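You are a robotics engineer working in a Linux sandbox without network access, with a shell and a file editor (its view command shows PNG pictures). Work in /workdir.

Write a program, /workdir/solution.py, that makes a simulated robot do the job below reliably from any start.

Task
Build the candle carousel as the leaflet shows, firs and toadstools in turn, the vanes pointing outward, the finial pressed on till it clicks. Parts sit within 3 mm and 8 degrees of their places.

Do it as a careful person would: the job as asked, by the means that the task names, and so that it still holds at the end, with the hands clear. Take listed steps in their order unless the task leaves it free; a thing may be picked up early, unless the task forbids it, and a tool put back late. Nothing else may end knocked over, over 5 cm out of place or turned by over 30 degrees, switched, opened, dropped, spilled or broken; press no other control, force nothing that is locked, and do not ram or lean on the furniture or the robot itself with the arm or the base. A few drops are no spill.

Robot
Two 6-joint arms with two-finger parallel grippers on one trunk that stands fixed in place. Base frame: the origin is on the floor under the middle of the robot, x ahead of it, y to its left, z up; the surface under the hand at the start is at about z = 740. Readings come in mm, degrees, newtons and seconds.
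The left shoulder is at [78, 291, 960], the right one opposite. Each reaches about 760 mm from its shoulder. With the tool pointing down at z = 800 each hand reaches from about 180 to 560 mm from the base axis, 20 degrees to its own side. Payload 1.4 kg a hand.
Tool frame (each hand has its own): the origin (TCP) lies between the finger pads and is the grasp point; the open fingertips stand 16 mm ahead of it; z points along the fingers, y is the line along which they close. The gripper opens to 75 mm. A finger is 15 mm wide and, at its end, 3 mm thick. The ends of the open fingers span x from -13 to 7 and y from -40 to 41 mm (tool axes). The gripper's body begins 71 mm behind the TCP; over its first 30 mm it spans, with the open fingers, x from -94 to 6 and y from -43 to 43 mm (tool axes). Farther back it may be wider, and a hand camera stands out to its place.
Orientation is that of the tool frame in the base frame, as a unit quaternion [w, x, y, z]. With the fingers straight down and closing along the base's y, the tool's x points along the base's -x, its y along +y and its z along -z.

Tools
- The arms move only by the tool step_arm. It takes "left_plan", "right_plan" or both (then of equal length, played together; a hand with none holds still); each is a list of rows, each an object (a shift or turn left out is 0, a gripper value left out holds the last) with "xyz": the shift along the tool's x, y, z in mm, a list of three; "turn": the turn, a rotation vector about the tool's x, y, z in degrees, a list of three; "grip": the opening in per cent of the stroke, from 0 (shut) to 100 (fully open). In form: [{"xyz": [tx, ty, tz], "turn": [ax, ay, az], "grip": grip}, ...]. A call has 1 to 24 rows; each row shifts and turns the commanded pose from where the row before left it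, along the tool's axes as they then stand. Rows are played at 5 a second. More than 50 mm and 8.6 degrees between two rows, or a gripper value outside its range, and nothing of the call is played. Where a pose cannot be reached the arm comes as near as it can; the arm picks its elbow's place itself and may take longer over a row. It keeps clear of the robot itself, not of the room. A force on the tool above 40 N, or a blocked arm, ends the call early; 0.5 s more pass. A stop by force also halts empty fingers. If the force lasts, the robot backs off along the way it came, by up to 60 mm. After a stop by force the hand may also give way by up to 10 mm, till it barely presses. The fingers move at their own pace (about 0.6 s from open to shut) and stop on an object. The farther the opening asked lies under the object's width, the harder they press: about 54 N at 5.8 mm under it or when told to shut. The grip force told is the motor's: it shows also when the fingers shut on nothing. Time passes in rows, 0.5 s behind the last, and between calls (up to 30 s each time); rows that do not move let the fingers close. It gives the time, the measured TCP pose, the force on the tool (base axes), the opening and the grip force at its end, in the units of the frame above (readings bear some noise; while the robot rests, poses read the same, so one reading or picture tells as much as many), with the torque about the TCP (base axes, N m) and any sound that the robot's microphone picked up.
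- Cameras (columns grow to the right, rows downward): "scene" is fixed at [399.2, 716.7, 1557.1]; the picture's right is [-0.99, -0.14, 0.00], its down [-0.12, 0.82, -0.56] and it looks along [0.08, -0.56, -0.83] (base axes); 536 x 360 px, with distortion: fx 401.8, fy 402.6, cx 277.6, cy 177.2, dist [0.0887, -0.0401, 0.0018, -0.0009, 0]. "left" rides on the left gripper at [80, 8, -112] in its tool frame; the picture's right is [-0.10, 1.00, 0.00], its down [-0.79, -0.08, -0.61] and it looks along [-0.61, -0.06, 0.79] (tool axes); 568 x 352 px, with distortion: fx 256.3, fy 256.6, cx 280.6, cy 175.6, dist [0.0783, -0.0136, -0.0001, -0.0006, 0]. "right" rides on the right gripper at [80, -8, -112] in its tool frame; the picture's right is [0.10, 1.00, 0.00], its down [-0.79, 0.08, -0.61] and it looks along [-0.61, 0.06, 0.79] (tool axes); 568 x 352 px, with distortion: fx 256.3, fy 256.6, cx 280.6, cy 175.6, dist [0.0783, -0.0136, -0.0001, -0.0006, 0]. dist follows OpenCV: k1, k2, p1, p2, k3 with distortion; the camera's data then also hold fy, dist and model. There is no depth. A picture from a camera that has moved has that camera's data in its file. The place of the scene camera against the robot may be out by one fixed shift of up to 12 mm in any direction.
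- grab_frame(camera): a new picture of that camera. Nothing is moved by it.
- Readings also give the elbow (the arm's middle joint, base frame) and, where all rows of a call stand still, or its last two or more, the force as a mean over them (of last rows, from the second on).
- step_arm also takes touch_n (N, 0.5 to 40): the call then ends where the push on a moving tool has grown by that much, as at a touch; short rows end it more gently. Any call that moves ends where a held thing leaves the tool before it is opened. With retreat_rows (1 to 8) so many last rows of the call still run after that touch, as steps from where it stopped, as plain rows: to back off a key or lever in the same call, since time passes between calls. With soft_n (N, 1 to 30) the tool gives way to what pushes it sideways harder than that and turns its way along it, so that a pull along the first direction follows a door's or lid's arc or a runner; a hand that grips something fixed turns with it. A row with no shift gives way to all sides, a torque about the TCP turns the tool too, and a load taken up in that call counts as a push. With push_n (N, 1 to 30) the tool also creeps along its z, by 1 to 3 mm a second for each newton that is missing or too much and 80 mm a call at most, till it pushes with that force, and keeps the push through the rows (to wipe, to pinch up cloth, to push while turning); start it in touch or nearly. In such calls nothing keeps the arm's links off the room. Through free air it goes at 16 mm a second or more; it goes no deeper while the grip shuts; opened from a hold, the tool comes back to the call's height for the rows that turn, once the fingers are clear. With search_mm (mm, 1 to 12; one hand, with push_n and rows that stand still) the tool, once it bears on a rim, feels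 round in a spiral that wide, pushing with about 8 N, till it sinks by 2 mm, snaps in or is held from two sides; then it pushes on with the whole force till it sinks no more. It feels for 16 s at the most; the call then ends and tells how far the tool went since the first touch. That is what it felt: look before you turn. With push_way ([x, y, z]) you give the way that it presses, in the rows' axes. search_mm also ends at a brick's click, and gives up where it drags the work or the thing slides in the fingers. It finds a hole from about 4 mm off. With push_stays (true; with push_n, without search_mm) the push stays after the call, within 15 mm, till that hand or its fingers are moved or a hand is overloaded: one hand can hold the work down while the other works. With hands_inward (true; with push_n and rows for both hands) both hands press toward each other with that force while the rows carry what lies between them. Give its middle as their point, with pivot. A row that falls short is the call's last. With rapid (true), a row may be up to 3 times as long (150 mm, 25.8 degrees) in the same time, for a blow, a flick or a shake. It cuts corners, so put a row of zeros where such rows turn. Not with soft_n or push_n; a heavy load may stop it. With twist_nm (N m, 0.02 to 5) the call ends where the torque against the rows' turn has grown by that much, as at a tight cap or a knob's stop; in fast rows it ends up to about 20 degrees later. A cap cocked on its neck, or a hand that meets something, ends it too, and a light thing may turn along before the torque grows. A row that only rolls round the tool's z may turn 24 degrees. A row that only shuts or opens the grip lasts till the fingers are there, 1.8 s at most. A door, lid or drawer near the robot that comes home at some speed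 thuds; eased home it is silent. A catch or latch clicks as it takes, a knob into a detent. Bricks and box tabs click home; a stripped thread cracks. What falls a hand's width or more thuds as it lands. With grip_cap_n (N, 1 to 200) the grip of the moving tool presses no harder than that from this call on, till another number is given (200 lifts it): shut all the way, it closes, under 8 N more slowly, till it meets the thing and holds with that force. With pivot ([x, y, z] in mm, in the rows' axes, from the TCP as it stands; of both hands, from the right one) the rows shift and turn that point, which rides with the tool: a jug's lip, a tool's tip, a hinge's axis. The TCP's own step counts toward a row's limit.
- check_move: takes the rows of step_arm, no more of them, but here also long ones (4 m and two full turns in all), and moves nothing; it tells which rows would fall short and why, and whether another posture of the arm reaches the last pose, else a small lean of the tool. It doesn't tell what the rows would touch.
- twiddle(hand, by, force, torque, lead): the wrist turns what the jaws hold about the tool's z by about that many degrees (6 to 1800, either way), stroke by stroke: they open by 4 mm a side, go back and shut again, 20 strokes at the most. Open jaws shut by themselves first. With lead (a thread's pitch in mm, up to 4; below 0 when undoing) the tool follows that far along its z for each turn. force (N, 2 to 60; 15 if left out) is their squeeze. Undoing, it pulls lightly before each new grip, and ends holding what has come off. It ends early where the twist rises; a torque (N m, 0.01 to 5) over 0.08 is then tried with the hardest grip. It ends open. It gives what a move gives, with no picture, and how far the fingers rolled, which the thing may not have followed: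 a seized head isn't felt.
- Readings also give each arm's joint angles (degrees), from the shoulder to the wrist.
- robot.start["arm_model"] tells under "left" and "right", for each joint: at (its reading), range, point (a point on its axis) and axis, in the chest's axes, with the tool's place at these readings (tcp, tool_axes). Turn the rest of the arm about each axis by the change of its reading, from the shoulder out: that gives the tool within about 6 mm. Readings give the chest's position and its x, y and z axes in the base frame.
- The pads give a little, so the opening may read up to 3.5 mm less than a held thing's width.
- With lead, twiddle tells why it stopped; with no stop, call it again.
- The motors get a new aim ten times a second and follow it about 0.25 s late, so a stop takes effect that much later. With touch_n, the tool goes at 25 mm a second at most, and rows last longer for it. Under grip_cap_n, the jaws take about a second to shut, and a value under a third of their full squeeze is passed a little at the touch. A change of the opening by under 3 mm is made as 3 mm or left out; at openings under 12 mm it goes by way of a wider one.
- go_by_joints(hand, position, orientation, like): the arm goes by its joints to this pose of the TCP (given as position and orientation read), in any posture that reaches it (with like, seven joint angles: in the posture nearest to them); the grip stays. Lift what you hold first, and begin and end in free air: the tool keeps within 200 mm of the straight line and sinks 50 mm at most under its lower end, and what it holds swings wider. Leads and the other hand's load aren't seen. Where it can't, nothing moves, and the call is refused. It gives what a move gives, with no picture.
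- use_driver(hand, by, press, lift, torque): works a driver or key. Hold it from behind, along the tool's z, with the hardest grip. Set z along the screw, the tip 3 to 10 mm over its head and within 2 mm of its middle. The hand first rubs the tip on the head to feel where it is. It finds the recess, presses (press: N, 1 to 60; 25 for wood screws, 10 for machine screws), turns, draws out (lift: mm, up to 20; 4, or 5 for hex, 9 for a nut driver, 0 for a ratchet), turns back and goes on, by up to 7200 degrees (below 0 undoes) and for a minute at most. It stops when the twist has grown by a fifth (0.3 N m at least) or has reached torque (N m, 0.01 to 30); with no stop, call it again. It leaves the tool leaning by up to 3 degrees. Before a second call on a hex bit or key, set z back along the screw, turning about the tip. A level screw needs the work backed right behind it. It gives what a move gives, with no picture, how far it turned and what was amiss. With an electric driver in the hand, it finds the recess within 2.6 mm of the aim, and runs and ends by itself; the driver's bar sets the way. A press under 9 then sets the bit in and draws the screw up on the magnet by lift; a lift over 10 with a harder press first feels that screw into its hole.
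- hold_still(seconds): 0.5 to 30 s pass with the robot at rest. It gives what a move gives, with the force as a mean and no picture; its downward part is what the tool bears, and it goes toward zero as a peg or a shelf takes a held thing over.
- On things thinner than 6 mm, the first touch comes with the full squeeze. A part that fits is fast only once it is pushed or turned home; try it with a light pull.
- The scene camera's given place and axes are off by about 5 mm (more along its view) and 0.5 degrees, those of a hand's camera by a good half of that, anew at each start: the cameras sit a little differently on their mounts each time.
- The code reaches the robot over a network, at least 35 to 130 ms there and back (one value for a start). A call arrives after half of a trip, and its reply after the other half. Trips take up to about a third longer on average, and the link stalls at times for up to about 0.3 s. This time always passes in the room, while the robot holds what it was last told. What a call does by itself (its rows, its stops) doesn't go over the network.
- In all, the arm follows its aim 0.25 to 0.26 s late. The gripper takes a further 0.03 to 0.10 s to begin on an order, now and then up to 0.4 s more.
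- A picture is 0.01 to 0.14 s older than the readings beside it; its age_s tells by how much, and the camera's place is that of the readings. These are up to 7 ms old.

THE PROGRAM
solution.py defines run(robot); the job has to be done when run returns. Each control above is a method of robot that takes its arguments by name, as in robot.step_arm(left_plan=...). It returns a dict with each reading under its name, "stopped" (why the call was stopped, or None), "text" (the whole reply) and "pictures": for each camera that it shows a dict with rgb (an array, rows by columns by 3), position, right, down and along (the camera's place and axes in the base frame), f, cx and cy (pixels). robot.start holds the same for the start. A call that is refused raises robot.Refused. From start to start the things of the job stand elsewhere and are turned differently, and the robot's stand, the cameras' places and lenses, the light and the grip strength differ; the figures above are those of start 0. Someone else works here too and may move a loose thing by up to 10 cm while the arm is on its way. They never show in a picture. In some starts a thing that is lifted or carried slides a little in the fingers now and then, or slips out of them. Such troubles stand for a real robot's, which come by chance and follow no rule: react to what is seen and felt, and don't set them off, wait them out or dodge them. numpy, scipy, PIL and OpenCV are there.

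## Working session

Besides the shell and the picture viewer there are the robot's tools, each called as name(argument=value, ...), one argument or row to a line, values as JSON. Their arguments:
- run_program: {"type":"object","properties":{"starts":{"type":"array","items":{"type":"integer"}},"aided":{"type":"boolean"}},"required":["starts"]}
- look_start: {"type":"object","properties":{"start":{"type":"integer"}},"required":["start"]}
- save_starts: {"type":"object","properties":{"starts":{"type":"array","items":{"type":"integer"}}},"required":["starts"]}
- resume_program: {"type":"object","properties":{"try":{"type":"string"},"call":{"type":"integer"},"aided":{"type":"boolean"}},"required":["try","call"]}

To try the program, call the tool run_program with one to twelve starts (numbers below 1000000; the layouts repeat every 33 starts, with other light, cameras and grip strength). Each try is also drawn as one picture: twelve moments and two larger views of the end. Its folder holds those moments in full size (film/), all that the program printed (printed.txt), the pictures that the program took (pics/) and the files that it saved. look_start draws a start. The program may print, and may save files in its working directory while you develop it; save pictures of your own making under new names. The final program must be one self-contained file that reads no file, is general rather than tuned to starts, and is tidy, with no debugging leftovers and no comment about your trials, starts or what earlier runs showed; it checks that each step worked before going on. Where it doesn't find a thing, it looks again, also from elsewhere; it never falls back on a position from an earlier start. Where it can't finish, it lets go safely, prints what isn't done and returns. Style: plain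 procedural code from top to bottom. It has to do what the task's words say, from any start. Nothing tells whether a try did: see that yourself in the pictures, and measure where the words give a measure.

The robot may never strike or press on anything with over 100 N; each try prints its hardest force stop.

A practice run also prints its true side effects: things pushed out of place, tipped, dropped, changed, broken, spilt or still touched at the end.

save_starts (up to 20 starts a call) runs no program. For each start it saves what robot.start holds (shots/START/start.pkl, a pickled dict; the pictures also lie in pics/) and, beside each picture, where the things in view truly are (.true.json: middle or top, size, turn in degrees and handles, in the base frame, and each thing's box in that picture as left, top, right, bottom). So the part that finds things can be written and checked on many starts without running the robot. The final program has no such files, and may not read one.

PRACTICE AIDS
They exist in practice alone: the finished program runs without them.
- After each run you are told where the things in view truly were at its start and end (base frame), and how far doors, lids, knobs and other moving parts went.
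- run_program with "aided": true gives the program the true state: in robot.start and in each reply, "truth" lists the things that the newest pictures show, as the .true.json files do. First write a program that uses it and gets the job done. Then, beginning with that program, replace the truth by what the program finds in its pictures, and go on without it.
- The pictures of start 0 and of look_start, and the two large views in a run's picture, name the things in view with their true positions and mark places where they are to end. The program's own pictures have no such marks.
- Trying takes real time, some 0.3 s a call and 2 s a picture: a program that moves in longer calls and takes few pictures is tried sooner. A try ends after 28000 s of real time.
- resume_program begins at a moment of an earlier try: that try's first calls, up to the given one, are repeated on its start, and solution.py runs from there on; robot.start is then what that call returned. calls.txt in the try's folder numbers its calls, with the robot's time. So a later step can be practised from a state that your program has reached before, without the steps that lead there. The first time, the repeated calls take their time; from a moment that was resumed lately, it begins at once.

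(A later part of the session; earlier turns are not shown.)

```bash
cd /workdir && cat src/k_run.py src/h_plan.py
```

```text
# ---------------------------------------------------------------- the job

STEPS = [('turntable',), ('fir', 'toadstool'), ('pillar',), ('candle',), ('beam',), ('hub',), ('vane',), ('finial',)]
PATIENCE = 25
MOST_LEAN = 3.8
ASIDE = np.array([40.0, -25, 5, 75, 0, 0])


def still_due(job, kinds):
    return [kind for kind in kinds if len(seated(job, kind)) < COUNTS[kind]]


def stroke_toward_robot(job, seats):
    """A stroke that turns a wheel so that one of its seats comes nearer to the robot, or None."""
    degrees = min([(340 - np.degrees(np.arctan2(*world(seat)[1::-1, 3]))) % 360 - 180 for seat in seats], key=abs)
    return plan_stroke(job, seats[0].parent, degrees) if abs(degrees) > 15 else None


def fetch(job, kinds):
    """Takes the part that is the easiest to set, or first turns its wheel if its seats are hard to get at.

    Vanes behind the bare base are moved before the building begins. Of the parts that are due, those on the carousel
    go first, and so do vanes close to it, before the fan hangs over them.
    """
    early = plan_early_pick(job) if job.early_picks < 4 and not seated(job, *SEATS) else None
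    if early:
        DEBUG('fetch early', early.hand.name, round(early.effort), describe(early), apply(early.part.T, early.part.shape.middle).round())  #DEV
        job.early_picks += 1
        take(job, early)
        return
    if 'finial' in kinds and not lying(job, 'finial')[0].studied:
        study_finial(job, lying(job, 'finial')[0])
    close = [part for part in lying(job, *kinds) if norm(world(part)[:2, 3]) < 90
             or part.kind == 'vane' and norm(apply(part.T, part.shape.middle)) < 205]
    close = [part for part in close if part.kind == close[0].kind]
    pick = close and plan_pick(job, close, next_seats(job, close[0].kind))
    if not pick or pick.onward == np.inf:
        picks = [plan_pick(job, lying(job, kind), next_seats(job, kind)) for kind in kinds if lying(job, kind)]
        pick = min(filter(None, picks), key=pick_cost, default=None)
    if pick is None:
        forget(job, RANDOM.choice(lying(job, *kinds)))
        raise Setback(f'there is no way to take a {kinds[0]}')
    DEBUG('fetch', pick.part.kind, pick.hand.name, round(pick.effort), np.round(pick.onward), pick.number, describe(pick), apply(pick.part.T, pick.part.shape.middle).round(), round(angle(pick.part.T[:3, 2], UP)))  #DEV
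    awkward = pick.part.kind in ('fir', 'toadstool', 'vane') and pick.onward > TOO_DEAR
    stroke = stroke_toward_robot(job, free_seats(job, pick.part.kind)) if awkward else None
    if stroke:
        turn_wheel(job, stroke)
    else:
        take(job, pick)


def deliver(job, hand):
    """Sets the held part, or first passes it to the other hand, or lays it down to take it anew."""
    part = hand.held
    match = check_hold(job, hand, [look(job, hand)])
    if part.kind == 'finial':
        if not part.studied:
            find_hole(job, hand)
        match = float(part.hole_seen)
    elif match < (0.33 if part.studied else 0.5) or not part.studied and hand.gap < 4:
        match = study_hold(job, hand)
    if match < 0.36:
        lay_down(job, hand)
        raise Setback(f'it is not to be seen how the {part.kind} sits in the hand')
    seats = next_seats(job, part.kind)
    seating = plan_seating(job, hand, seats)
    least = min(seating.cost, 3 * TOO_DEAR)
    stroke = plan_turn(job, hand, seats, least) if seats[0].parent and least > TURN_COST + 8 else None
    least = stroke.cost if stroke else least
    swap = plan_swap(job, hand, seats, least) if least > SWAP_COST + 10 else None
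    DEBUG('deliver', part.kind, hand.name, round(seating.cost, 1), stroke and round(stroke.cost, 1), swap and (round(swap.cost), describe(swap)))  #DEV
    if swap:
        hand_over(job, hand, swap)
    elif stroke:
        turn_wheel(job, stroke)
    elif seating.cost < np.inf:
        set_on(job, hand, seating)
        if part.kind in WHEELS:
            rest(job, other(job, hand))
            inspect_wheel(job, hand, part)
        job.unsure |= part.kind == 'finial'
    else:
        lay_down(job, hand)
        raise Setback(f'the {part.kind} cannot be set from this grasp')


def advance(job, kinds):
    """Does the next thing toward setting the parts of the kinds."""
    holders = [hand for hand in job.hands if hand.held]
    job.last_seen = job.last_seen if any(missing(job, kind) for kind in COUNTS) else None
    if job.unsure:
        review(job)
    elif not kinds:
        set_upright(job)
    elif holders and job.last_seen is None:
        due = holders[0].held.kind in kinds or holders[0].held.kind == 'vane' and seated(job, 'hub')
        (deliver if due and holders[0].setbacks < 7 else lay_down)(job, holders[0])
    elif not lying(job, *kinds) or job.last_seen is not None:
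        thorough = job.last_seen is None
        search(job)
        for hand in job.hands:
            hand.meetings = meeting_tools(job, hand)
        if thorough and not lying(job, *kinds):
            raise Setback(f'no {kinds[0]} is to be seen')
    else:
        fetch(job, kinds)


def build(job):
    """Works through the leaflet's steps until all are done, or until there is no more progress."""
    most = 0
    for _ in range(350):
        step = next((step for step in STEPS if still_due(job, step)), STEPS[-1])
        if len(seated(job, *SEATS)) > most:
            most, job.setbacks = len(seated(job, *SEATS)), 0
        done = not still_due(job, step) and not job.unsure and (norm(lean(job)) < MOST_LEAN or job.rightings > 2)
        if done or job.setbacks > PATIENCE:
            return
        CHECKPOINT(job)  #DEV
        reviewing = job.unsure
        try:
            advance(job, still_due(job, step))
        except (Setback, job.robot.Refused) as trouble:
            print('Setback:', trouble)
            DEBUG('SETBACK', trouble)  #DEV
            job.setbacks += 1
            for hand in job.hands:
                hand.setbacks += 1
                if norm(hand.aim - REST * (hand.side, 1, 1, 1, 1, 1)) > 1:
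                    hand.shunned.append(hand.q)
                    job.unsure |= most > 0 and not reviewing and norm(tool_pose(hand)[:3, 3] - 90 * UP) < 150


def finish(job):
    """Lets go of what is held, takes the hands clear and tells what is left undone."""
    for hand in job.hands:
        try:
            if hand.held:
                lay_down(job, hand)
            travel(job, hand, ASIDE * (hand.side, 1, 1, 1, 1, 1))
        except (Setback, job.robot.Refused) as trouble:
            print('Setback:', trouble)
    undone = {kind: COUNTS[kind] - len(seated(job, kind)) for kind in still_due(job, COUNTS)}
    if undone:
        print(f'Not done: these parts are not in their places: {undone}')
    else:
        print('The carousel is built.' if job.clicked else 'Not done: the finial is on, but was not heard to click.')


def run(robot):
    job = new_job(robot)
    for hand in job.hands:
        follow(job, hand, [REST * (hand.side, 1, 1, 1, 1, 1)])
    build(job)
    finish(job)


REVIEW = []  #DEV
DEBUG = FOUND = PICTURE = CHECKPOINT = odd = describe = lambda *a, **k: None  #DEV


# ---------------------------------------------------------------- ways to hold the parts
# A set of grasps has the tool's poses on the part (T), the part's width between the fingers, and a cost for each.

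OPENING, RELEASE, BACK_OFF = 14.0, 9.0, 45.0
ROUND = spin(np.arange(0, 360, 10))
SYMMETRY = dict({kind: ROUND for kind in SHAPES}, beam=np.array([np.eye(4), spin(180), FLIPPED_BEAM, FLIPPED_BEAM @ spin(180)]),
                vane=spin([0]))


def between_pads(points, margin):
    """Which points in the tool's frame lie between the fingers, with the fingers' outline grown by a margin."""
    x, _, z = np.moveaxis(points, -1, 0)
    return (z < 13.5 + margin) & (x < 8 + margin) & (x > 0.94 * z - 17.5 - margin) & (z > -40 - 10 * margin)


def span(body, poses, margin=1.5):
    """Where a shape begins and ends along the line of closing, for poses of it in the tool's frame."""
    points = apply(poses, body.skin[::1 + len(body.skin) // 1500])
    within = between_pads(points, margin)
    return np.where(within, points[..., 1], 99).min(-1), np.where(within, points[..., 1], -99).max(-1)


def width_error(body, pose, width):
    """By how many mm a shape, at a pose in the tool's frame, is too thin or too thick for fingers shut to a width."""
    return min(abs(np.add(span(body, pose, margin), (width / 2, -width / 2))).sum() for margin in (1.5, 0, -1.5, -3))


def suits(kind, grasp, width):
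    """Whether the open gripper gets to a grasp from outside the part, and closes without meeting another bit of it."""
    points = apply(inv(grasp), SHAPES[kind].skin[::2])
    folded = np.c_[points[:, 0], abs(points[:, 1]) - width / 2, points[:, 2]]
    inside = (abs(points[:, 0]) < 15) & (folded[:, 1] < OPENING / 2) & (points[:, 2] < 18 - BACK_OFF)
    return (not inside.any() and gap_to(FINGERS[1], folded) > -1.1 and gap_to(PALM, points) > 6
            and all(gap_to(FINGERS[1], folded + (0, -OPENING / 2, back)) > 2 for back in (10, 20, 35))
            and width_error(SHAPES[kind], inv(grasp), width) < 7)


def grasp_set(rows):
    return Bag(**dict(zip(('T', 'width', 'cost'), map(np.array, zip(*rows)))))


def blindness(kind, grasp):
    """A cost for a grasp in which the hand's camera looks along an upright part, and so cannot see how it leans."""
    sight = angle(grasp[:3, :3] @ (80, 0, -112), UP)
    return 8 * (1 - ramp(sight, 15, 45)) * (kind in ('fir', 'toadstool', 'pillar', 'candle'))


def grasps_at(kind, spots):
    """The grasps that close along the y axis of the spots, from all round that axis and at several depths."""
    return grasp_set([(T, width, cost + 0.5 * abs(depth - depths[0]) + blindness(kind, T))
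                      for spot, width, cost, depths in spots
                      for pitch, depth in zip(*grid(range(-180, 180, 10), depths))
                      for T in [spot @ pointing(0, pitch) @ at(0, 0, -depth)] if suits(kind, T, width)])


def both_ways(spot, *rest):
    return [(spot, *rest), (spot @ spin(180), *rest)]


SPOTS = dict(
    turntable=[(at(0, 0, 68), 13.8, 0, (2,)), (at(0, 0, 125), 5.7, 6, (2,))],
    fir=[(at(0, 0, 19), 24.4, 0, (6, 10)), (at(0, 0, 30.5), 20.4, 8, (7,)), (at(0, 0, 10.5), 11.6, 4, (8, 11))],
    toadstool=[(at(0, 0, 29), 24.8, 0, (2, 8)), (at(0, 0, 16), 14, 0, (6, 10))],
    pillar=[(at(0, 0, 62), 15.1, 0, (2, 8)), (at(0, 0, 102), 15.9, 5, (3, 8))],
    candle=[(at(0, 0, 45), 13.8, 0, (2, 8)), (at(0, 0, 52), 13.8, 2, (6, 10)), (at(0, 0, 12), 13.8, 8, (2, 8))],
    beam=[(at(x, 0, 4.5), 18, abs(x) / 12, (10.5, 8)) for x in (-45, -25, 25, 45)]
    + [(at(x, 0, 4.5) @ spin(90, X), 9, 6, (5,)) for x in (-40, 40)],
    hub=[(at(0, 0, 34), 11.8, 0, (9, 11)), (at(-26, 0, 18) @ spin(90, X), 12, 8, (5,)),
         (at(-26, 0, 18) @ spin(-90, X), 12, 8, (5,))],
    vane=both_ways(at(0, 0, 22.5), 11.6, 2, (10,)) + both_ways(BLADE @ at(62, 0), 36, 8, (8, 11))
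    + both_ways(BLADE @ at(30, 0) @ spin(90, X), 2, 5, (8, 12)) + both_ways(BLADE @ at(58, 0) @ spin(90, X), 2, 7, (8, 13, 18))
    + [(at(0, 0, 6) @ spin(a), 5.9, 12, (12.5,)) for a in (0, 90, 180, 270)],
    finial=[(at(0, 0, BALL), 24, 0, (10, 8))]
    + [(at(0, 0, BALL) @ spin(lean, X), 24, abs(lean) / 5, (10,)) for lean in (-40, -20, 20, 40)])
PINCHES = {kind: [(*spot[:3], spot[3][0]) for spot in spots] for kind, spots in SPOTS.items()}
PINCHES['vane'] += (both_ways(at(0, 0, 14.5) @ spin(90, X), 25, 6, 7) + both_ways(at(0, 0, 20), 11.6, 2, 8)
                    + both_ways(BLADE @ at(26, 0), 23, 6, 8) + both_ways(BLADE @ at(44, 0), 30, 6, 8)
                    + both_ways(BLADE @ at(44, 0) @ spin(90, X), 2, 5, 12))
GRASPS = {kind: grasps_at(kind, spots) for kind, spots in SPOTS.items()}
AXLES = dict(turntable=GRASPS['turntable'], hub=grasps_at('hub', [(at(0, 0, 35), 11.2, 0, (9,)), (at(0, 0, 44), 5.2, 3, (10,))]))


def hold_of(hand):
    return grasp_set([(inv(hand.held.T), hand.width, 0)])


# ---------------------------------------------------------------- choosing how to take, to pass and to set a part

SWAP_COST, TURN_COST, TOO_DEAR = 22, 18, 58
PUSHES = dict({kind: (3, 6, 9) for kind in SHAPES}, finial=(6, 12, 16, 20, 24, 28, 32, 20, 32))


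def strain(hand, q):
    """A cost for joints that are near their limits, near the robot's body or where something went wrong before."""
    cost = 0.4 * np.maximum(0, 14 - joint_room(q)) + 0.02 * abs(q[..., 4]) + 0.02 * abs(q[..., 5])
    cost += 1.5 * np.maximum(0, 4 - joint_room(q))
    cost += 0.5 * np.maximum(0, -28 - q[..., 1]) + 0.8 * np.maximum(0, -48 - q[..., 2])
    return cost + sum(15 * np.exp(-(norm(q - bad) / 20) ** 2) for bad in hand.shunned)


def tightness(spare):
    return np.where(spare > 0, 12 / (1 + np.maximum(spare, 0)) - 1, np.inf)


def pose_costs(hand, tools, gaps, around, lift, slack=0, load=None, push=0):
    """Costs of tool poses that the open hand enters along its fingers, pushes down at and leaves upward.

    There is a row of poses for each gap. The cost is infinite where a pose won't do or its row has better ones.
    """
    costs, spare = np.full(tools.shape[:2], np.inf), np.full(tools.shape[:2], 10.0)
    q = np.zeros(tools.shape[:2] + (4, 6))
    near = joint_room(joints_for(hand, tools)) > -2 * slack
    T = tools[near]
    q[near] = joints_for(hand, np.stack([T, T @ at(0, 0, -15), at(0, 0, lift) @ T, T @ at(0, 0, -BACK_OFF)], 1))
    near[near] = joint_room(q[near]).min(1) > -2 * slack
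    near[near] = joint_room(q[near, 0] + strain_for(q[near, 0], push)) > -2 * slack - 2
    costs[near] = strain(hand, q[near]).max(1)
    for stations, stride, keep in (((0,), 12, 60), ((0, 2, 3), 5, 12), ((0,), 1, 4), ((1, 2, 3), 2, 2)):
        total = costs + tightness(spare)
        np.put_along_axis(costs, np.argsort(total, 1)[:, keep:], np.inf, 1)
        rows, columns = np.nonzero(np.isfinite(costs + total))
        for station, first in zip(*grid(stations, range(0, len(rows), 150))):
            some = rows[first:first + 150], columns[first:first + 150]
            here = room_at(hand, around, q[(*some, station)], gaps[some[0]], load, stride)
            spare[some] = np.minimum(spare[some], here + slack)
    return costs + tightness(spare)


def best_poses(hand, poses, grasps, opening, around, lift, slack=0, push=0):
    """For each grasp the cost and the index of the best one of a part's poses."""
    costs = pose_costs(hand, poses @ grasps.T[:, None], grasps.width + opening, around, lift, slack, push=push)
    return costs.min(1), costs.argmin(1)


def seat_poses(kind, seats):
    return np.concatenate([world(seat) @ SYMMETRY[kind] for seat in seats])


def takes_from(kind, T, width):
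    """How the other hand may take a part that is held so: costs, and poses on the part, for each grasp and spin."""
    grasps = GRASPS[kind]
    takes = SYMMETRY[kind][::2 if kind in ('candle', 'fir', 'toadstool') else 1] @ grasps.T[:, None]
    fingers = [FINGERS[side].skin + (0, side * gap / 2, -back) for side in (-1, 1) for gap, back in
               ((width, 0), (width + RELEASE, 0), (width + RELEASE, 20))]
    giver = cKDTree(np.concatenate([*fingers, thinned(PALM.skin, 1.3)]), balanced_tree=False)
    spare = np.where(angle((inv(T) @ takes)[..., :3, 2], UP) > 50, 10.0, 0)
    for opening, back, stride in ((OPENING, 0, 12), (0, 0, 3), (OPENING, 0, 3), (OPENING, 20, 6)):
        some = np.nonzero(spare > 0)
        points, needs = gripper_points(grasps.width[some[0]] + opening, stride)
        points = apply(inv(T) @ takes[some] @ at(0, 0, -back), points)
        spare[some] = np.minimum(spare[some], (giver.query(points, distance_upper_bound=40)[0] - 2 * needs + 1.5).min(1, initial=10))
    return tightness(spare) + 1.5 * np.maximum(0, 8 - spare) + grasps.cost[:, None], takes


def has_leeway(hand, tools):
    """Whether the arm has some degrees to spare at tool poses, and where it backs off from them."""
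    able = joint_room(joints_for(hand, tools)) > 5
    able[able] = joint_room(joints_for(hand, tools[able] @ at(0, 0, -BACK_OFF))) > 5
    return able


def meeting_tools(job, hand):
    """Many poses of a tool in the free air between the two arms, all well within its reach."""
    places = apply(job.stand.T, RANDOM.uniform((300, -110, 930), (470, 110, 1100), (80000, 3)))
    tools = frame(places, Rotation.random(len(places), random_state=RANDOM).as_matrix())
    return tools[has_leeway(hand, tools)]


def meeting(job, kind, giver, T, width, take, take_width, arounds):
    """The cost and the giver's tool pose of the best place to pass a part from one grasp to another."""
    taker = other(job, giver)
    tools = np.array([giver.meetings, giver.meetings @ inv(T) @ take])
    tools = tools[:, has_leeway(taker, tools[1])]
    if tools.shape[1] < 4:
        return np.inf, None
    q = [joints_for(hand, poses) for hand, poses in zip((giver, taker), tools)]
    best = np.argsort(strain(giver, q[0]) + strain(taker, q[1]))[:16]
    load = apply(inv(T), SHAPES[kind].corners)
    costs = sum(pose_costs(hand, poses[best, None], np.full(len(best), gap + OPENING), arounds[hand], 0, -2, load)[:, 0]
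                for hand, poses, gap, load in zip((giver, taker), tools, (width, take_width), (load, None)))
    a, b = (body_points(hand, joints[best], 0, None, 12) for hand, joints in zip((giver, taker), q))
    apart = norm(a[0][:, :, None] - b[0][:, None]) - a[1][:, None] - b[1]
    costs[np.minimum(apart[:, -10:].min((1, 2)), apart[:, :, -10:].min((1, 2))) < 10] = np.inf
    return costs.min() / 2, tools[0, best[costs.argmin()]]


def best_swap(job, kind, giver, T, width, endings, arounds, limit, twice):
    """The best change of hands after which a part can be set, at once or with a second change, or None."""
    taker, widths = other(job, giver), GRASPS[kind].width
    costs, takes = takes_from(kind, T, width)
    best, tries = Bag(cost=limit), 0
    totals = SWAP_COST + costs + (SWAP_COST + endings[giver].min() if twice else endings[taker][:, None])
    order = np.argsort((totals + twice * RANDOM.uniform(0, 10, costs.shape)).ravel())
    for k, j in zip(*np.unravel_index(order, costs.shape)):
        if not totals[k, j] < best.cost - 1 or tries > (5 if twice else 12):
            break
        cost, tool = meeting(job, kind, giver, T, width, takes[k, j], widths[k], arounds)
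        tries += 0.04 if tool is None else 0.4 if cost == np.inf else 1
        cost += SWAP_COST + costs[k, j] + (0 if twice else endings[taker][k])
        if twice and cost < best.cost:
            back = best_swap(job, kind, taker, takes[k, j], widths[k], endings, arounds, best.cost - cost, False)
            cost += back.cost if back else np.inf
        if cost < best.cost:
            best = Bag(cost=cost, tool=tool, T=takes[k, j], width=widths[k])
    return best if best.cost < limit else None


def endings_for(job, kind, seats, arounds):
    """For each hand and grasp, what it costs to set a part on the best of the seats."""
    return {hand: GRASPS[kind].cost + best_poses(hand, seat_poses(kind, seats), GRASPS[kind], RELEASE, arounds[hand],
                                                 seats[0].depth + 14, 0, max(PUSHES[kind]))[0] for hand in job.hands}


def exact_picks(hand, part, around, slack):
    grasps, spins = GRASPS[part.kind], SYMMETRY[part.kind]
    costs, best = best_poses(hand, world(part) @ spins, grasps, OPENING, around, 35, slack)
    return [Bag(part=part, hand=hand, T=spins[best[k]] @ grasps.T[k], width=grasps.width[k], number=k,
                effort=costs[k] + grasps.cost[k] / 2) for k in np.nonzero(np.isfinite(costs))[0]]


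def skewed_picks(hand, part, around, slack, count=80000):
    """Picks that close somewhat askew on a part. The fingers hold it so, or turn it straight as they shut."""
    rows = RANDOM.integers(len(PINCHES[part.kind]), size=count)
    places, widths, costs, depths = (np.array(column)[rows] for column in zip(*PINCHES[part.kind]))
    skews, shallow = RANDOM.normal(size=(count, 3)) * (17, 0, 17), RANDOM.uniform(-3, 4, count)
    T = (RANDOM.choice(SYMMETRY[part.kind], count) @ places @ turn(skews) @ pointing(0, RANDOM.uniform(-180, 180, count))
         @ frame(np.outer(np.minimum(depths + shallow, np.maximum(depths, 11.5)), -UP)))
    some = np.nonzero((norm(skews) < 42) & (T[:, :3, 2] @ world(part)[2, :3] < -0.5))[0]
    some = some[joint_room(joints_for(hand, world(part) @ T[some])) > -slack][:2000]
    low, high = span(part.shape, inv(T[some]))
    T, spans, excess = T[some] @ frame(np.outer(low + high, Y / 2)), high - low, high - low - widths[some]
    costs = (costs + 0.35 * norm(skews) + shallow)[some] + np.where((spans > 0) & (excess < 16), 0.3 * abs(excess), np.inf)
    costs += pose_costs(hand, world(part) @ T[:, None], spans + OPENING, around, 35, slack)[:, 0]
    return [Bag(part=part, hand=hand, T=T[k], width=spans[k], number=None, effort=costs[k] + 8)
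            for k in np.argsort(costs)[:40] if costs[k] < np.inf and suits(part.kind, T[k], spans[k])]


def add_onward_costs(job, picks, endings, arounds):
    """Notes what it costs to set the part after each pick: at once or, for the easiest picks, by changing hands."""
    least = min(costs.min() for costs in endings.values())
    for pick in picks:
        pick.onward = np.inf if pick.number is None else endings[pick.hand][pick.number]
    for twice, count in ((False, 12), (True, 6)):
        for pick in sorted(picks, key=lambda pick: pick.effort + RANDOM.uniform(0, 4))[:count]:
            limit = min(3 * TOO_DEAR, *[p.effort + p.onward for p in picks]) - pick.effort
            if limit > (1 + twice) * SWAP_COST + least + 8:
                swap = best_swap(job, pick.part.kind, pick.hand, pick.T, pick.width, endings, arounds, limit, twice)
                pick.onward = swap.cost if swap else pick.onward


def pick_cost(pick):
    return pick.effort + min(pick.onward, 3 * TOO_DEAR)


def plan_pick(job, parts, seats):
    """The part, the hand and the grasp with which one of the seats is filled most easily, or None."""
    arounds = {hand: surroundings(job, hand, partner=()) for hand in job.hands}
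    endings, picks = endings_for(job, parts[0].kind, seats, arounds), []
    for picker, slack in ((exact_picks, 0), (skewed_picks, 0), (exact_picks, 2), (skewed_picks, 2), (skewed_picks, 3)):
        if not picks or not slack and min(map(pick_cost, picks)) > TOO_DEAR:
            more = [pick for part in parts for hand in job.hands
                    for pick in picker(hand, part, surroundings(job, hand, [part], partner=()), slack)]
            add_onward_costs(job, more, endings, arounds)
            picks += more
    return min(picks, key=pick_cost, default=None)


def easiest_pick(job, part):
    picks = [pick for picker in (exact_picks, skewed_picks) for hand in job.hands
             for pick in picker(hand, part, surroundings(job, hand, [part], partner=()), 0)]
    return min(picks, key=lambda pick: pick.effort, default=Bag(effort=np.inf))


def plan_early_pick(job):
    """A pick for a vane that would be much harder to get at with the carousel standing before it, or None."""
    carousel = [new_part(kind, T) for kind, row in SEATS.items() if row.carrier is None for T in row.poses]
    later = Bag(**{**vars(job), 'parts': job.parts + carousel})
    for vane in lying(job, 'vane'):
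        if apply(vane.T, vane.shape.middle)[0] > 50:
            pick = easiest_pick(job, vane)
            if pick.effort < 25 and easiest_pick(later, vane).effort > max(28, pick.effort + 10):
                return pick
    return None


def plan_seating(job, hand, seats, slack=1.0):
    """The cost, the seat and the part's pose on it for the best way to set what a hand holds."""
    kind, around = hand.held.kind, surroundings(job, hand, partner=())
    poses = seat_poses(kind, seats)
    cost, k = best_poses(hand, poses, hold_of(hand), RELEASE, around, seats[0].depth + 14, slack, max(PUSHES[kind]))
    return Bag(cost=cost[0], seat=seats[k[0] * len(seats) // len(poses)], T=poses[k[0]])


def plan_stroke(job, wheel, degrees):
    """The free hand and the grasp on a wheel's axle that best turn it so far, or a part of the way. None if none do."""
    grasps = AXLES[wheel.kind]
    for most in (60, 30, 15):
        strokes, step = [], np.clip(degrees, -most, most)
        for hand in [hand for hand in job.hands if not hand.held]:
            tools = (wheel.T @ spin(np.linspace(0, step, 5)))[:, None, None] @ ROUND @ grasps.T[:, None]
            q, gaps = joints_for(hand, tools), grasps.width + OPENING
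            usable = (joint_room(q).min(0) > 3) & (abs(np.diff(q, axis=0)).max((0, 3)) < 40)
            tools[0][~usable] = np.nan
            costs = pose_costs(hand, tools[0], gaps, surroundings(job, hand, [wheel], partner=()), 0)
            fixed = surroundings(job, hand, with_riders(job, [wheel]), partner=())
            for k, j in zip(*np.nonzero(np.isfinite(costs))):
                leaving = joints_for(hand, tools[-1, k, j] @ at(0, 0, -BACK_OFF))
                if joint_room(leaving) > 0:
                    spare = room_at(hand, fixed, np.r_[q[1:, k, j], [leaving]], gaps[k], None, 3).min()
                    cost = costs[k, j] + grasps.cost[k] + tightness(spare) + strain(hand, q[-1, k, j])
                    strokes.append(Bag(cost=cost, wheel=wheel, degrees=step, hand=hand, T=ROUND[j] @ grasps.T[k],
                                       width=grasps.width[k]))
        if any(stroke.cost < np.inf for stroke in strokes):
            return min(strokes, key=lambda stroke: stroke.cost)
    return None


def plan_turn(job, hand, seats, limit):
    """The first stroke of the best turn of the seats' wheel after which a held part can be set, or None."""
    wheel, pose, costs = seats[0].parent, seats[0].parent.T, {}
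    for degrees in (-135, -90, -60, -30, 30, 60, 90, 135, 180):
        wheel.T = pose @ spin(degrees)
        costs[degrees] = TURN_COST + abs(degrees) / 6 + plan_seating(job, hand, seats).cost
    wheel.T = pose
    for degrees in sorted(costs, key=costs.get):
        stroke = plan_stroke(job, wheel, degrees) if costs[degrees] < limit else None
        if stroke:
            stroke.cost = costs[degrees]
            return stroke
    return None


def plan_swap(job, hand, seats, limit):
    kind, hold = hand.held.kind, hold_of(hand)
    arounds = {h: surroundings(job, h, partner=()) for h in job.hands}
    endings = endings_for(job, kind, seats, arounds)
    return (best_swap(job, kind, hand, hold.T[0], hand.width, endings, arounds, limit, False)
            or best_swap(job, kind, hand, hold.T[0], hand.width, endings, arounds, limit, True))
```

```bash
cd /workdir && cat src/i_track.py src/d_arm.py
```

```text
# ---------------------------------------------------------------- following the parts with the cameras
# Each kind has seats on the kit or on a carrier. The depth is how far a part goes down from its first touch.

def seats_on(carrier, poses, depth):
    return Bag(carrier=carrier, poses=poses, depth=depth)


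FIGURE_SEATS = seats_on('turntable', frame(ring(33, 4, 26.3)), 7.5)
SEATS = dict(turntable=seats_on(None, [at(0, 0, 7.8)], 21.8), fir=FIGURE_SEATS, toadstool=FIGURE_SEATS,
             pillar=seats_on(None, [T @ at(0, 0, 4.7) for T in PILLAR_HOLES], 13),
             candle=seats_on(None, frame(CUPS + BASE_TOP * UP), 12),
             beam=seats_on(None, [at(0, 0, 112.4) @ spin(90)], 45.4),
             hub=seats_on(None, [at(0, 0, 137.8)], 20),
             vane=seats_on('hub', spin(np.arange(0, 360, 60)) @ at(28, 0, 10.6), 11.4),
             finial=seats_on('hub', [at(0, 0, 39.8)], 8.2))
GUIDES = dict(fir=['turntable'], toadstool=['turntable'], beam=['turntable', 'pillar'], hub=['turntable'],
              vane=['hub'], finial=['hub'])
WHEELS = dict(turntable=90, hub=60)
SEEN = 0.42
EMPTY, SQUEEZE = 0.45, 1.2


def seated(job, *kinds):
    return [part for part in job.parts if part.kind in kinds and part.seat is not None]


def lying(job, *kinds):
    return [part for part in job.parts if part.kind in kinds and part.seat is None and part.parent is None]


def free_seats(job, kind):
    """The empty seats for a kind. Firs and toadstools take theirs in turn."""
    row = SEATS[kind]
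    taken = {part.seat.number: part.kind for part in seated(job, *SEATS) if SEATS[part.kind] is row}
    carrier = seated(job, row.carrier)[0] if row.carrier else None
    return [node(T, carrier, depth=row.depth, number=k) for k, T in enumerate(row.poses) if k not in taken
            and (row is not FIGURE_SEATS or all((j - k) % 2 == (name != kind) for j, name in taken.items()))]


def next_seats(job, kind):
    """The seats to fill next. The far candles go first, since the near ones would stand in their way."""
    seats = free_seats(job, kind)
    return [seat for seat in seats if kind == 'candle' and seat.T[0, 3] > 0] or seats


def swaying(part):
    """Lets a fit move a seated part as far as it has play on its seat."""
    if part.kind in WHEELS:
        return loose(part, spread(1, (2, 2, 8)))
    unknown = loose(part, spread(0.5, (2, 2, 4)), SEATS[part.kind].depth * UP * (part.kind != 'beam'))
    unknown.prior = part.seat.T
    return unknown


def with_riders(job, parts):
    return [*parts, *[rider for part in parts for rider in riders(job, part)]]


def fit_together(job, views, parts, unknowns=(), widths=(4, 2, 1.2)):
    """Fits the cameras, the seated parts and the parts that the unknowns free to the views. Returns the contours."""
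    bodies = [*parts, *[unknown.node for unknown in unknowns]]
    lines = fit([(view, body) for view in views for body in (*bodies, *view.marks)],
                [*[loose(view.tool, view.doubt) for view in views], *map(swaying, parts), *unknowns], scene(job), widths)[0]
    for view in views:
        if view.tool is view.hand.tool:
            view.hand.fix = inv(modelled_pose(view.hand, view.hand.q, view.hand.errors)) @ view.tool.T
    return lines


def spin_match(job, views, wheel, degrees):
    """How well a wheel's holes, and the parts on it, match the views when it is turned about so far. Also its pose."""
    bodies = [body for body in with_riders(job, [wheel]) if body.kind != 'finial']
    poses, wheel.T = [body.T for body in bodies], wheel.T @ spin(degrees)
    free = [loose(wheel, spread(0.5, (1, 1, 3))), *map(swaying, bodies[1:])] if bodies[1:] else []
    lines = fit([(view, body) for view in views for body in bodies], free, scene(job), (3, 2) if free else (2,))[0]
    matches = [np.concatenate([[]] + [line.match[(line.left == DARK) | (body is not wheel)]
                                      for line in lines if line.body is body]) for body in bodies]
    result = np.mean([(match.sum() + 3) / (len(match) + 10) for match in matches]), wheel.T
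    for body, pose in zip(bodies, poses):
        body.T = pose
    return result


def find_spin(job, views, wheel):
    """Turns the turntable or the hub until its holes, and the parts on it, lie on those in the views."""
    carried = [rider for rider in riders(job, wheel) if rider.kind != 'finial']
    turns = np.arange(-WHEELS[wheel.kind] / 2, WHEELS[wheel.kind] / 2, 3)
    results = [spin_match(job, views, wheel, 0)]
    if carried and results[0][0] > 0.5:
        turns = []
    elif carried:
        for view in views:
            view.covered = mask_of(view, view.blockers + [hand.held for hand in job.hands if hand.held])
        turns = np.arange(-180, 180, 1.5)
        scores = sum(rate(views, part.shape, wheel.T @ spin(turns) @ part.T, 60) for part in carried)
        peaks = scores == np.max([np.roll(scores, k) for k in range(-8, 9)], 0)
        turns = turns[peaks][np.argsort(-scores[peaks])[:4]]
    results += [spin_match(job, views, wheel, degrees) for degrees in turns]
    turns = np.r_[0, turns]
    best = np.argmax([match for match, _ in results] - 0.05 * ramp(abs(turns), 0, 20))
    DEBUG('spin', wheel.kind, turns[best], str(np.sort([r[0] for r in results])[-4:].round(2)), round(results[0][0], 2), quiet=not best and results[0][0] > .5)  #DEV
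    if results[best][0] > 0.33:
        wheel.T = results[best][1]


def follow_wheels(job, views, parts):
    for wheel in parts:
        if wheel.kind in WHEELS:
            find_spin(job, views, wheel)


def find_seated(job, views):
    """Finds the parts that were given up for lost but sit on a seat."""
    for kind, row in SEATS.items():
        for seat in free_seats(job, kind) if row.carrier is None or seated(job, row.carrier) else []:
            part = new_part(kind, world(seat))
            near = views_of(job, views, apply(part.T, MARKS[kind].point), 6) if missing(job, kind) else []
            if len(near) > 1 and refine(job, part, near, spread(1, 2), (3, 1.5)) > SURE:
                part.T, part.parent, part.seat = inv(world(seat) @ inv(seat.T)) @ part.T, seat.parent, seat
                if is_home(part):
                    job.parts.append(part)
                    follow_wheels(job, near[:3], [part])


def in_hand(part, shift, degrees):
    """Lets a fit move a held part, mostly as it can slide and turn between the pads."""
    doubt = spread(shift * np.array([1, 0.5, 1]), degrees * np.array([0.6, 1, 0.6]), world(part.parent))
    return loose(part, doubt, apply(inv(part.T), (0, 0, 0)))


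def straightened(part, width):
    """The poses that a held part would have if the fingers had turned it straight, to about a width."""
    spots = part.T @ np.array([pinch[0] for pinch in PINCHES[part.kind]])
    fitting = np.array([abs(pinch[1] - width) < 2.5 for pinch in PINCHES[part.kind]])
    spots = spots[angle(spots[:, :3, 1], Y) < (np.where(fitting, 115, 0) if fitting.any() else 55)]
    turns = at(0, 0, 8) @ tilt(spots[:, :3, 1], Y) @ at(0, 0, -8)
    return frame(-Y * (turns @ spots)[:, :3, 3]) @ turns @ part.T


def misfit(hand):
    return width_error(hand.held.shape, hand.held.T, hand.gap + SQUEEZE)


def find_held(job, hand, views):
    """Looks for a held part round where it should be, as it may have slid. Returns how well it then matches."""
    part, poses = hand.held, [hand.held.T]
    for view in views:
        view.covered = mask_of(view, view.blockers)
    searches = [([part.T], (7, 1, 7, 6, 14, 6))]
    if part.kind == 'vane':
        searches += [(straightened(part, hand.gap + SQUEEZE), (size, 0.5, size, 2, 3 * size, 2)) for size in (4, 9)]
    for guesses, spreads in searches:
        if len(guesses):
            steps = RANDOM.normal(size=(5000, 6)) * spreads * np.repeat([1, part.kind != 'finial'], 3)
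            trials = world(hand.tool) @ frame(steps[:, :3]) @ turn(steps[:, 3:]) @ RANDOM.choice(guesses, len(steps))
            poses += [inv(world(hand.tool)) @ pose for pose in narrowed(views, part.kind, trials, 4, False)]
    results = []
    for part.T in poses:
        match, count = agreement(fit([(view, part) for view in views], [in_hand(part, 3, 5)], scene(job))[0])
        merit = (match * count + 12) / (count + 40) - 0.2 * ramp(misfit(hand), 3, 10) - 0.05 * bool(results)
        results.append(Bag(merit=merit, match=match, T=part.T))
    best = max(results, key=lambda result: result.merit)
    part.T = best.T
    DEBUG('find_held', [round(r.merit, 2) for r in results], round(best.match, 2), round(misfit(hand)), offset(poses[0], part.T, apply(inv(poses[0]), (0, 0, 0))))  #DEV
    return best.match


def check_hold(job, hand, views, guides=(), doubt=(1.5, 3)):
    """Fits the held part, and the seated ones that it goes on, to the views. Gives it up if it isn't there."""
    part, before = hand.held, hand.held.T
    lines = fit_together(job, views, with_riders(job, guides), [in_hand(part, *doubt)])
    match, count = agreement(lines, part)
    DEBUG('hold', part.kind, [round(agreement([l for l in lines if l.view is v], part)[0], 2) for v in views], count, hand.gap, round(misfit(hand)), offset(before, part.T, apply(inv(before), (0, 0, 0))), quiet=doubt[0] < 1 and match > .6)  #DEV
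    worst = min([line.match.mean() for line in lines if line.body is part and len(line.match) > 20], default=1)
    if hand.gap > EMPTY and (worst < 0.45 or abs(hand.gap + SQUEEZE - hand.width) > 2 or misfit(hand) > 8):
        part.T = before
        match, hand.width = find_held(job, hand, views), hand.gap + SQUEEZE
    if hand.gap < EMPTY:
        PICTURE('lost', views, apply(world(hand.tool), (0, 0, 0)), [part])  #DEV
        forget(job, part)
        raise Setback(f'the {part.kind} is not in the {hand.name} hand')
    return (match if count > 20 else 0.7) - 0.2 * (part.kind == 'vane' and misfit(hand) > 8)


def both_views(job):
    return [look(job, hand) for hand in job.hands]


def watch(job, hand, target, descent, anew):
    """Brings a hand's camera to where it sees a target across the other camera's line of sight, and looks.

    It looks along the holder's line of closing if it can, leaves the holder room to come down and, when it looks
    anew, does so from another side.
    """
    holder = other(job, hand)
    poses, tool = view_poses(hand, target, 190, 340), tool_pose(holder)
    theirs, ours = (unit(target - apply(tool_pose(h), h.mount[:3, 3])) for h in (holder, hand))
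    cost = (60 * abs(poses.ways @ theirs) - 15 * abs(poses.ways @ tool[:3, 1]) + 0.2 * poses.distance + 20 * poses.across
            + 0.5 * abs(angle(poses.ways, -UP) - 60) + 25 * poses.base_hidden + strain(hand, poses.q)
            + 60 * anew * ramp(-angle(poses.ways, ours), -45, -15))
    points = target + np.r_[ring(5, 4, -5), ring(5, 4, 15)]
    view = go_and_look(job, hand, poses, cost, points, [holder.held], (0, descent / 2, descent))
    if view is None and job.setbacks < 3 and not anew:
        raise Setback(f'the {hand.name} camera cannot see the place of the {holder.held.kind}')
    return view or look(job, hand)


def notice_moves(job, view):
    """Forgets the loose parts that aren't where a view should plainly show them."""
    for part in lying(job, *SHAPES):
        if norm(apply(part.T, part.shape.middle) - eye(view)) < 380:
            trial = new_part(part.kind, part.T)
            others = [body for body in scene(job) if body is not part]
            match, count = agreement(fit([(view, trial)], [loose(trial, spread(1.5, 2))], [*others, trial], (3, 1.5))[0])
            if count > 30 and match < 0.45:  #DEV
                DEBUG('weak', part.kind, round(match, 2), count)  #DEV
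            if count > 30 and match < 0.25:
                PICTURE('moved', [view], apply(part.T, part.shape.middle), [part])  #DEV
                forget(job, part)


def step_across(view, image, poses, radius, count):
    """By how much an image rises outward across the circles round the z axes of poses."""
    uv = pixels(view, apply(poses, ring(radius, count)))
    normal = unit((np.roll(uv, -1, 1) - np.roll(uv, 1, 1))[..., ::-1] * (1, -1))
    normal *= 1.2 * np.sign((normal * (uv - uv.mean(1, keepdims=True))).sum(-1, keepdims=True))
    return sample(image, uv + normal) - sample(image, uv - normal)


def see_hole(view, finial):
    """Turns the finial's pose to its hole if a view shows that: a dark spot in an even, golden flat with a rim."""
    centre, ways = apply(world(finial), BALL * UP), unit(RANDOM.normal(size=(24000, 3)))
    ways = ways[angle(ways, eye(view) - centre) < 72]
    ways = ways[in_sight(eye(view), centre + BALL * ways, view.blockers)]
    r, g, b = cv2.split(np.log(view.image + 4))
    light, gold = np.log(view.image[..., :2].mean(2) + 12), ramp(g - b, 0.15, 0.45) * ramp(r - b, 0.3, 0.7)

    def scores(poses):
        spot = np.sort(np.tanh(step_across(view, light, poses, 2.75, 14) / 0.2))[:, :10].mean(1)
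        rim = np.sort(np.tanh(abs(step_across(view, light, poses, 6.7, 20)) / 0.15))[:, :16].mean(1)
        flat = np.sort(sample(light, pixels(view, apply(poses, ring(4.8, 14)))))
        golden = np.sort(sample(gold, pixels(view, apply(poses, np.r_[ring(5.2, 14), ring(2.5, 6)]))))[:, :8].mean(1)
        return (spot + 0.5 * rim + golden - 0.6 * np.minimum(flat[:, -2] - flat[:, 1], 1)
                - 0.01 * norm(apply(poses, BALL * UP) - centre) ** 2
                - 0.5 * ramp(angle(-poses[:, :3, 2], eye(view) - centre), 55, 85))

    if len(ways) < 100:
        return False
    poses = (frame(centre + 0.9 * RANDOM.normal(size=ways.shape)) @ tilt(-world(finial)[:3, 2], ways)
             @ frame(R=world(finial)[:3, :3]) @ at(0, 0, -BALL))
    for size in (1, 0.5):
        steps = size * RANDOM.normal(size=(50, 40, 6)) * (0.5, 0.5, 0.5, 3, 3, 3)
        poses = nudged(poses[np.argsort(-scores(poses))[:40]], steps).reshape(-1, 4, 4)
    best = poses[scores(poses).argmax()]
    DEBUG('hole', scores(best[None])[0].round(2), angle(best[:3, 2], world(finial)[:3, 2]).round(), angle(-best[:3, 2], eye(view) - centre).round(), angle(-best[:3, 2], UP).round())  #DEV
    if scores(best[None])[0] < 1.88:
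        return False
    set_world(finial, best)
    finial.hole_seen = True
    return True


def meet_views(job, hand, views):
    """Fits a held part to views in the free air, where each arm's place is found from the other one's fingers."""
    for view in views:
        view.doubt = view.doubt + spread(3, 0.4) * (view.hand is not hand)
        view.marks = view.blockers[3:5]
        for finger in view.marks:
            finger.doubt = 1.2
    fit_together(job, views, [], [in_hand(hand.held, 0.5, 1)], (12, 8, 5, 3))
    return check_hold(job, hand, views)


def show(job, hand, sides, point):
    """Holds a part out with one of some sides of the hand toward the other camera. Returns both views, if any."""
    viewer, q = other(job, hand), joints_for(hand, hand.meetings)
    toward = unit((-0.2, viewer.side, 0.6))
    costs = np.min([angle(hand.meetings[:, :3, :3] @ side, toward) for side in sides], 0) + 2 * strain(hand, q)
    rest(job, viewer)
    visit(job, hand, q[np.argsort(costs)[:200]])
    centre, way = apply(world(hand.held), point), max(sides @ world(hand.tool)[:3, :3].T, key=toward.dot)
    view = look_from(job, viewer, hand.held, centre, way)
    return [] if view is None else [look(job, hand), view]


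def study_hold(job, hand):
    """Finds how a part sits in a hand by showing it to the other camera. Returns how well it then matches."""
    part = hand.held
    views = show(job, hand, unit([(0, 1, 0.25), (0, -1, 0.25)]), part.shape.middle) or [look(job, hand)]
    meet_views(job, hand, views)
    find_held(job, hand, views)
    part.studied, match = True, check_hold(job, hand, views)
    PICTURE('study', views, apply(world(part), part.shape.middle), [part, *views[-1].marks], 70)  #DEV
    return match


def study_finial(job, finial):
    """Looks at the loose finial from above and from its sides: if it has rolled, its hole shows."""
    centre, views = apply(finial.T, BALL * UP), []
    hand = min(job.hands, key=lambda hand: norm(hand.origin[:3, 3] - centre))
    rest(job, other(job, hand))
    finial.studied = True
    for way in unit([UP, *ring(1.1, 4, 1, 45)]):
        view = look_from(job, hand, finial, centre, way)
        if view is not None:
            views.append(view)
            refine(job, finial, views, spread(1.5, 0.01), (4, 2.5, 1.5))
            seen = see_hole(view, finial)
            PICTURE('lying', [view], centre, [finial], 20)  #DEV
            if seen:
                refine(job, finial, views, spread(1, 5), (2, 1.2))
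                return


def find_hole(job, hand):
    """Shows the held finial to the other camera from several sides until its hole is seen.

    A hole that was seen before is taken on trust, unless it should plainly show and doesn't.
    """
    finial, views = hand.held, [look(job, hand)]
    sides = unit([-finial.T[:3, 2], (0, 0, 1), (1, 0, 0.3), (-1, 0, 0.3), (0, 1, 0.8), (0, -1, 0.8)])
    trusted, finial.hole_seen, finial.studied = finial.hole_seen, see_hole(views[0], finial), True
    for k, side in enumerate(sides):
        if not (finial.hole_seen or k and (trusted or angle(side, sides[0]) < 30)):
            views = show(job, hand, side[None], BALL * UP)
            if views:
                meet_views(job, hand, views)
                finial.hole_seen = see_hole(views[1], finial) or see_hole(views[0], finial)
                flat, origin = world(finial), eye(views[1])
                trusted &= (angle(-flat[:3, 2], origin - flat[:3, 3]) > 35
                            or not in_sight(origin, apply(flat, ring(6, 6)), views[1].blockers).all())
                PICTURE('hole', views, apply(world(finial), BALL * UP), [finial], 20)  #DEV
    if finial.hole_seen:
        fit_together(job, views, [], [loose(finial, spread(1.5, 5), BALL * UP)], (3, 2, 1.2))
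    finial.hole_seen |= trusted


# ---------------------------------------------------------------- the arms
# Joints are counted from the pose with the upper arm upright and the rest pointing straight ahead.

JOINT_LIMITS = np.array([(-115, 115), (-75, 110), (-60, 79), (-83, 83), (-72, 72), (-112, 112)])
UPPER_ARM, FOREARM, WRIST_LINK = 264.0, np.array([245.0, 0, 60]), 74.0
FLANGE = at(166.3, 0, -44) @ spin(90, Y)


def links(q):
    """The frames of the shoulder, the elbow, the forearm's end, the wrist and the tool on the arm's foot."""
    shoulder = spin(q[..., 0]) @ at(20, 0) @ spin(q[..., 1], Y)
    elbow = shoulder @ at(0, 0, UPPER_ARM) @ spin(q[..., 2], Y)
    end = elbow @ frame(FOREARM) @ spin(q[..., 3], Y)
    wrist = end @ at(WRIST_LINK, 0) @ spin(q[..., 4])
    return shoulder, elbow, end, wrist, wrist @ spin(q[..., 5], X) @ FLANGE


def solve_joints(tool):
    """The joint angles for poses of the tool on the arm's foot; NaN where the arm is too short."""
    wrist = tool @ inv(FLANGE)
    x, y, z = np.moveaxis(wrist[..., :3, 3], -1, 0)
    heading = np.arctan2(y, x)
    R = spin(-np.degrees(heading)) @ wrist
    slope = np.arctan2(-R[..., 2, 0], R[..., 0, 0])
    out, up = np.hypot(x, y) - 20 - WRIST_LINK * np.cos(slope), z + WRIST_LINK * np.sin(slope)
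    length = norm(FOREARM)
    with np.errstate(invalid='ignore'):
        bend = np.arccos((out ** 2 + up ** 2 - UPPER_ARM ** 2 - length ** 2) / (2 * UPPER_ARM * length))
    lean = np.arctan2(out, up) - np.arctan2(length * np.sin(bend), UPPER_ARM + length * np.cos(bend))
    elbow = bend - np.arctan2(FOREARM[0], FOREARM[2])
    return np.degrees(np.stack([heading, lean, elbow, slope - lean - elbow, np.arcsin(np.clip(R[..., 1, 0], -1, 1)),
                                np.arctan2(-R[..., 1, 2], R[..., 1, 1])], -1))


def joint_room(q):
    """How many degrees the tightest joint has left; below zero where the pose is out of reach."""
    return np.nan_to_num(np.minimum(q - JOINT_LIMITS[:, 0], JOINT_LIMITS[:, 1] - q).min(-1), nan=-99)


def read_pose(reply, name):
    w, x, y, z = reply[name + '_orientation']
    return frame(reply[name + '_position'], Rotation.from_quat([x, y, z, w]).as_matrix())


def new_hand(start, name, side):
    """All that is known about one arm.

    q and aim are its read and its commanded joints; origin is its foot in the kit's frame; errors are the offsets
    of its joints and of that origin, learned from the sightings of the kit; fix is what the last sighting left over.
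    """
    picture = start['pictures'][name]
    axes = Rotation.from_matrix(np.transpose([picture['right'], picture['down'], picture['along']])).as_matrix()
    foot = frame(np.add(start['chest position'], (60, 300 * side, 0)))
    q = solve_joints(inv(foot) @ read_pose(start, name))
    return Bag(name=name, side=side, foot=foot, q=q, aim=q.copy(), gap=start[name + '_finger_gap'], held=None,
               mount=inv(read_pose(start, name)) @ frame(picture['position'], axes), origin=at(-480, -70, -749) @ foot,
               errors=np.zeros(12), doubt=np.diag(ERROR_SPREAD ** 2), sightings=[], fix=np.eye(4),
               shunned=[], setbacks=0, greys=[np.array([-0.015, 0.035, -0.02])])


# ---------------------------------------------------------------- where the hands truly are

ERROR_SPREAD = np.array([3, 3, 3, 3, 3, 3, 60, 60, 15, 0.4, 0.4, 5])
UNEXPLAINED = np.diag([1.0] * 3 + [0.22] * 3) ** 2


def modelled_pose(hand, q, errors):
    return nudged(hand.origin, errors[..., 6:]) @ links(q + errors[..., :6])[-1]


def tool_pose(hand, q=None):
    return modelled_pose(hand, hand.q if q is None else q, hand.errors) @ hand.fix


def joints_for(hand, tool):
    return solve_joints(inv(nudged(hand.origin, hand.errors[6:])) @ tool @ inv(hand.fix)) - hand.errors[:6]


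def error_slopes(hand, q):
    """The modelled poses for rows of joints, and how they change with each of the arm's errors."""
    poses = modelled_pose(hand, q[:, None], hand.errors + 0.01 * np.eye(13, 12, -1))
    return poses[:, 0], np.swapaxes(offset(poses[:, :1], poses[:, 1:]), 1, 2) / 0.01


def learn_errors(hand, tool, weight):
    """Adds a sighting of the tool's true pose and fits the arm's errors to all sightings."""
    hand.sightings.append((hand.q, tool, weight @ np.linalg.inv(np.eye(6) + UNEXPLAINED @ weight)))
    q, tools, weights = map(np.array, zip(*hand.sightings))
    for _ in range(3):
        poses, slopes = error_slopes(hand, q)
        misses = offset(poses, tools)
        trust = weights / (1 + np.einsum('ni,nij,nj->n', misses, weights, misses) / 200)[:, None, None]
        hand.doubt = np.linalg.inv(np.einsum('nia,nij,njb->ab', slopes, trust, slopes) + np.diag(ERROR_SPREAD ** -2.0))
        hand.errors = hand.errors + hand.doubt @ (np.einsum('nia,nij,nj->a', slopes, trust, misses)
                                                  - hand.errors / ERROR_SPREAD ** 2)
    hand.fix = inv(modelled_pose(hand, hand.q, hand.errors)) @ tool


def other(job, hand):
    return next(h for h in job.hands if h is not hand)


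def gripper_nodes(hand, tool, doubt, palm=PALM):
    fingers = [node(at(0, side * hand.gap / 2), tool, FINGERS[side], doubt=doubt) for side in (-1, 1)]
    return [*fingers, node(np.eye(4), tool, palm, doubt=doubt)]
```

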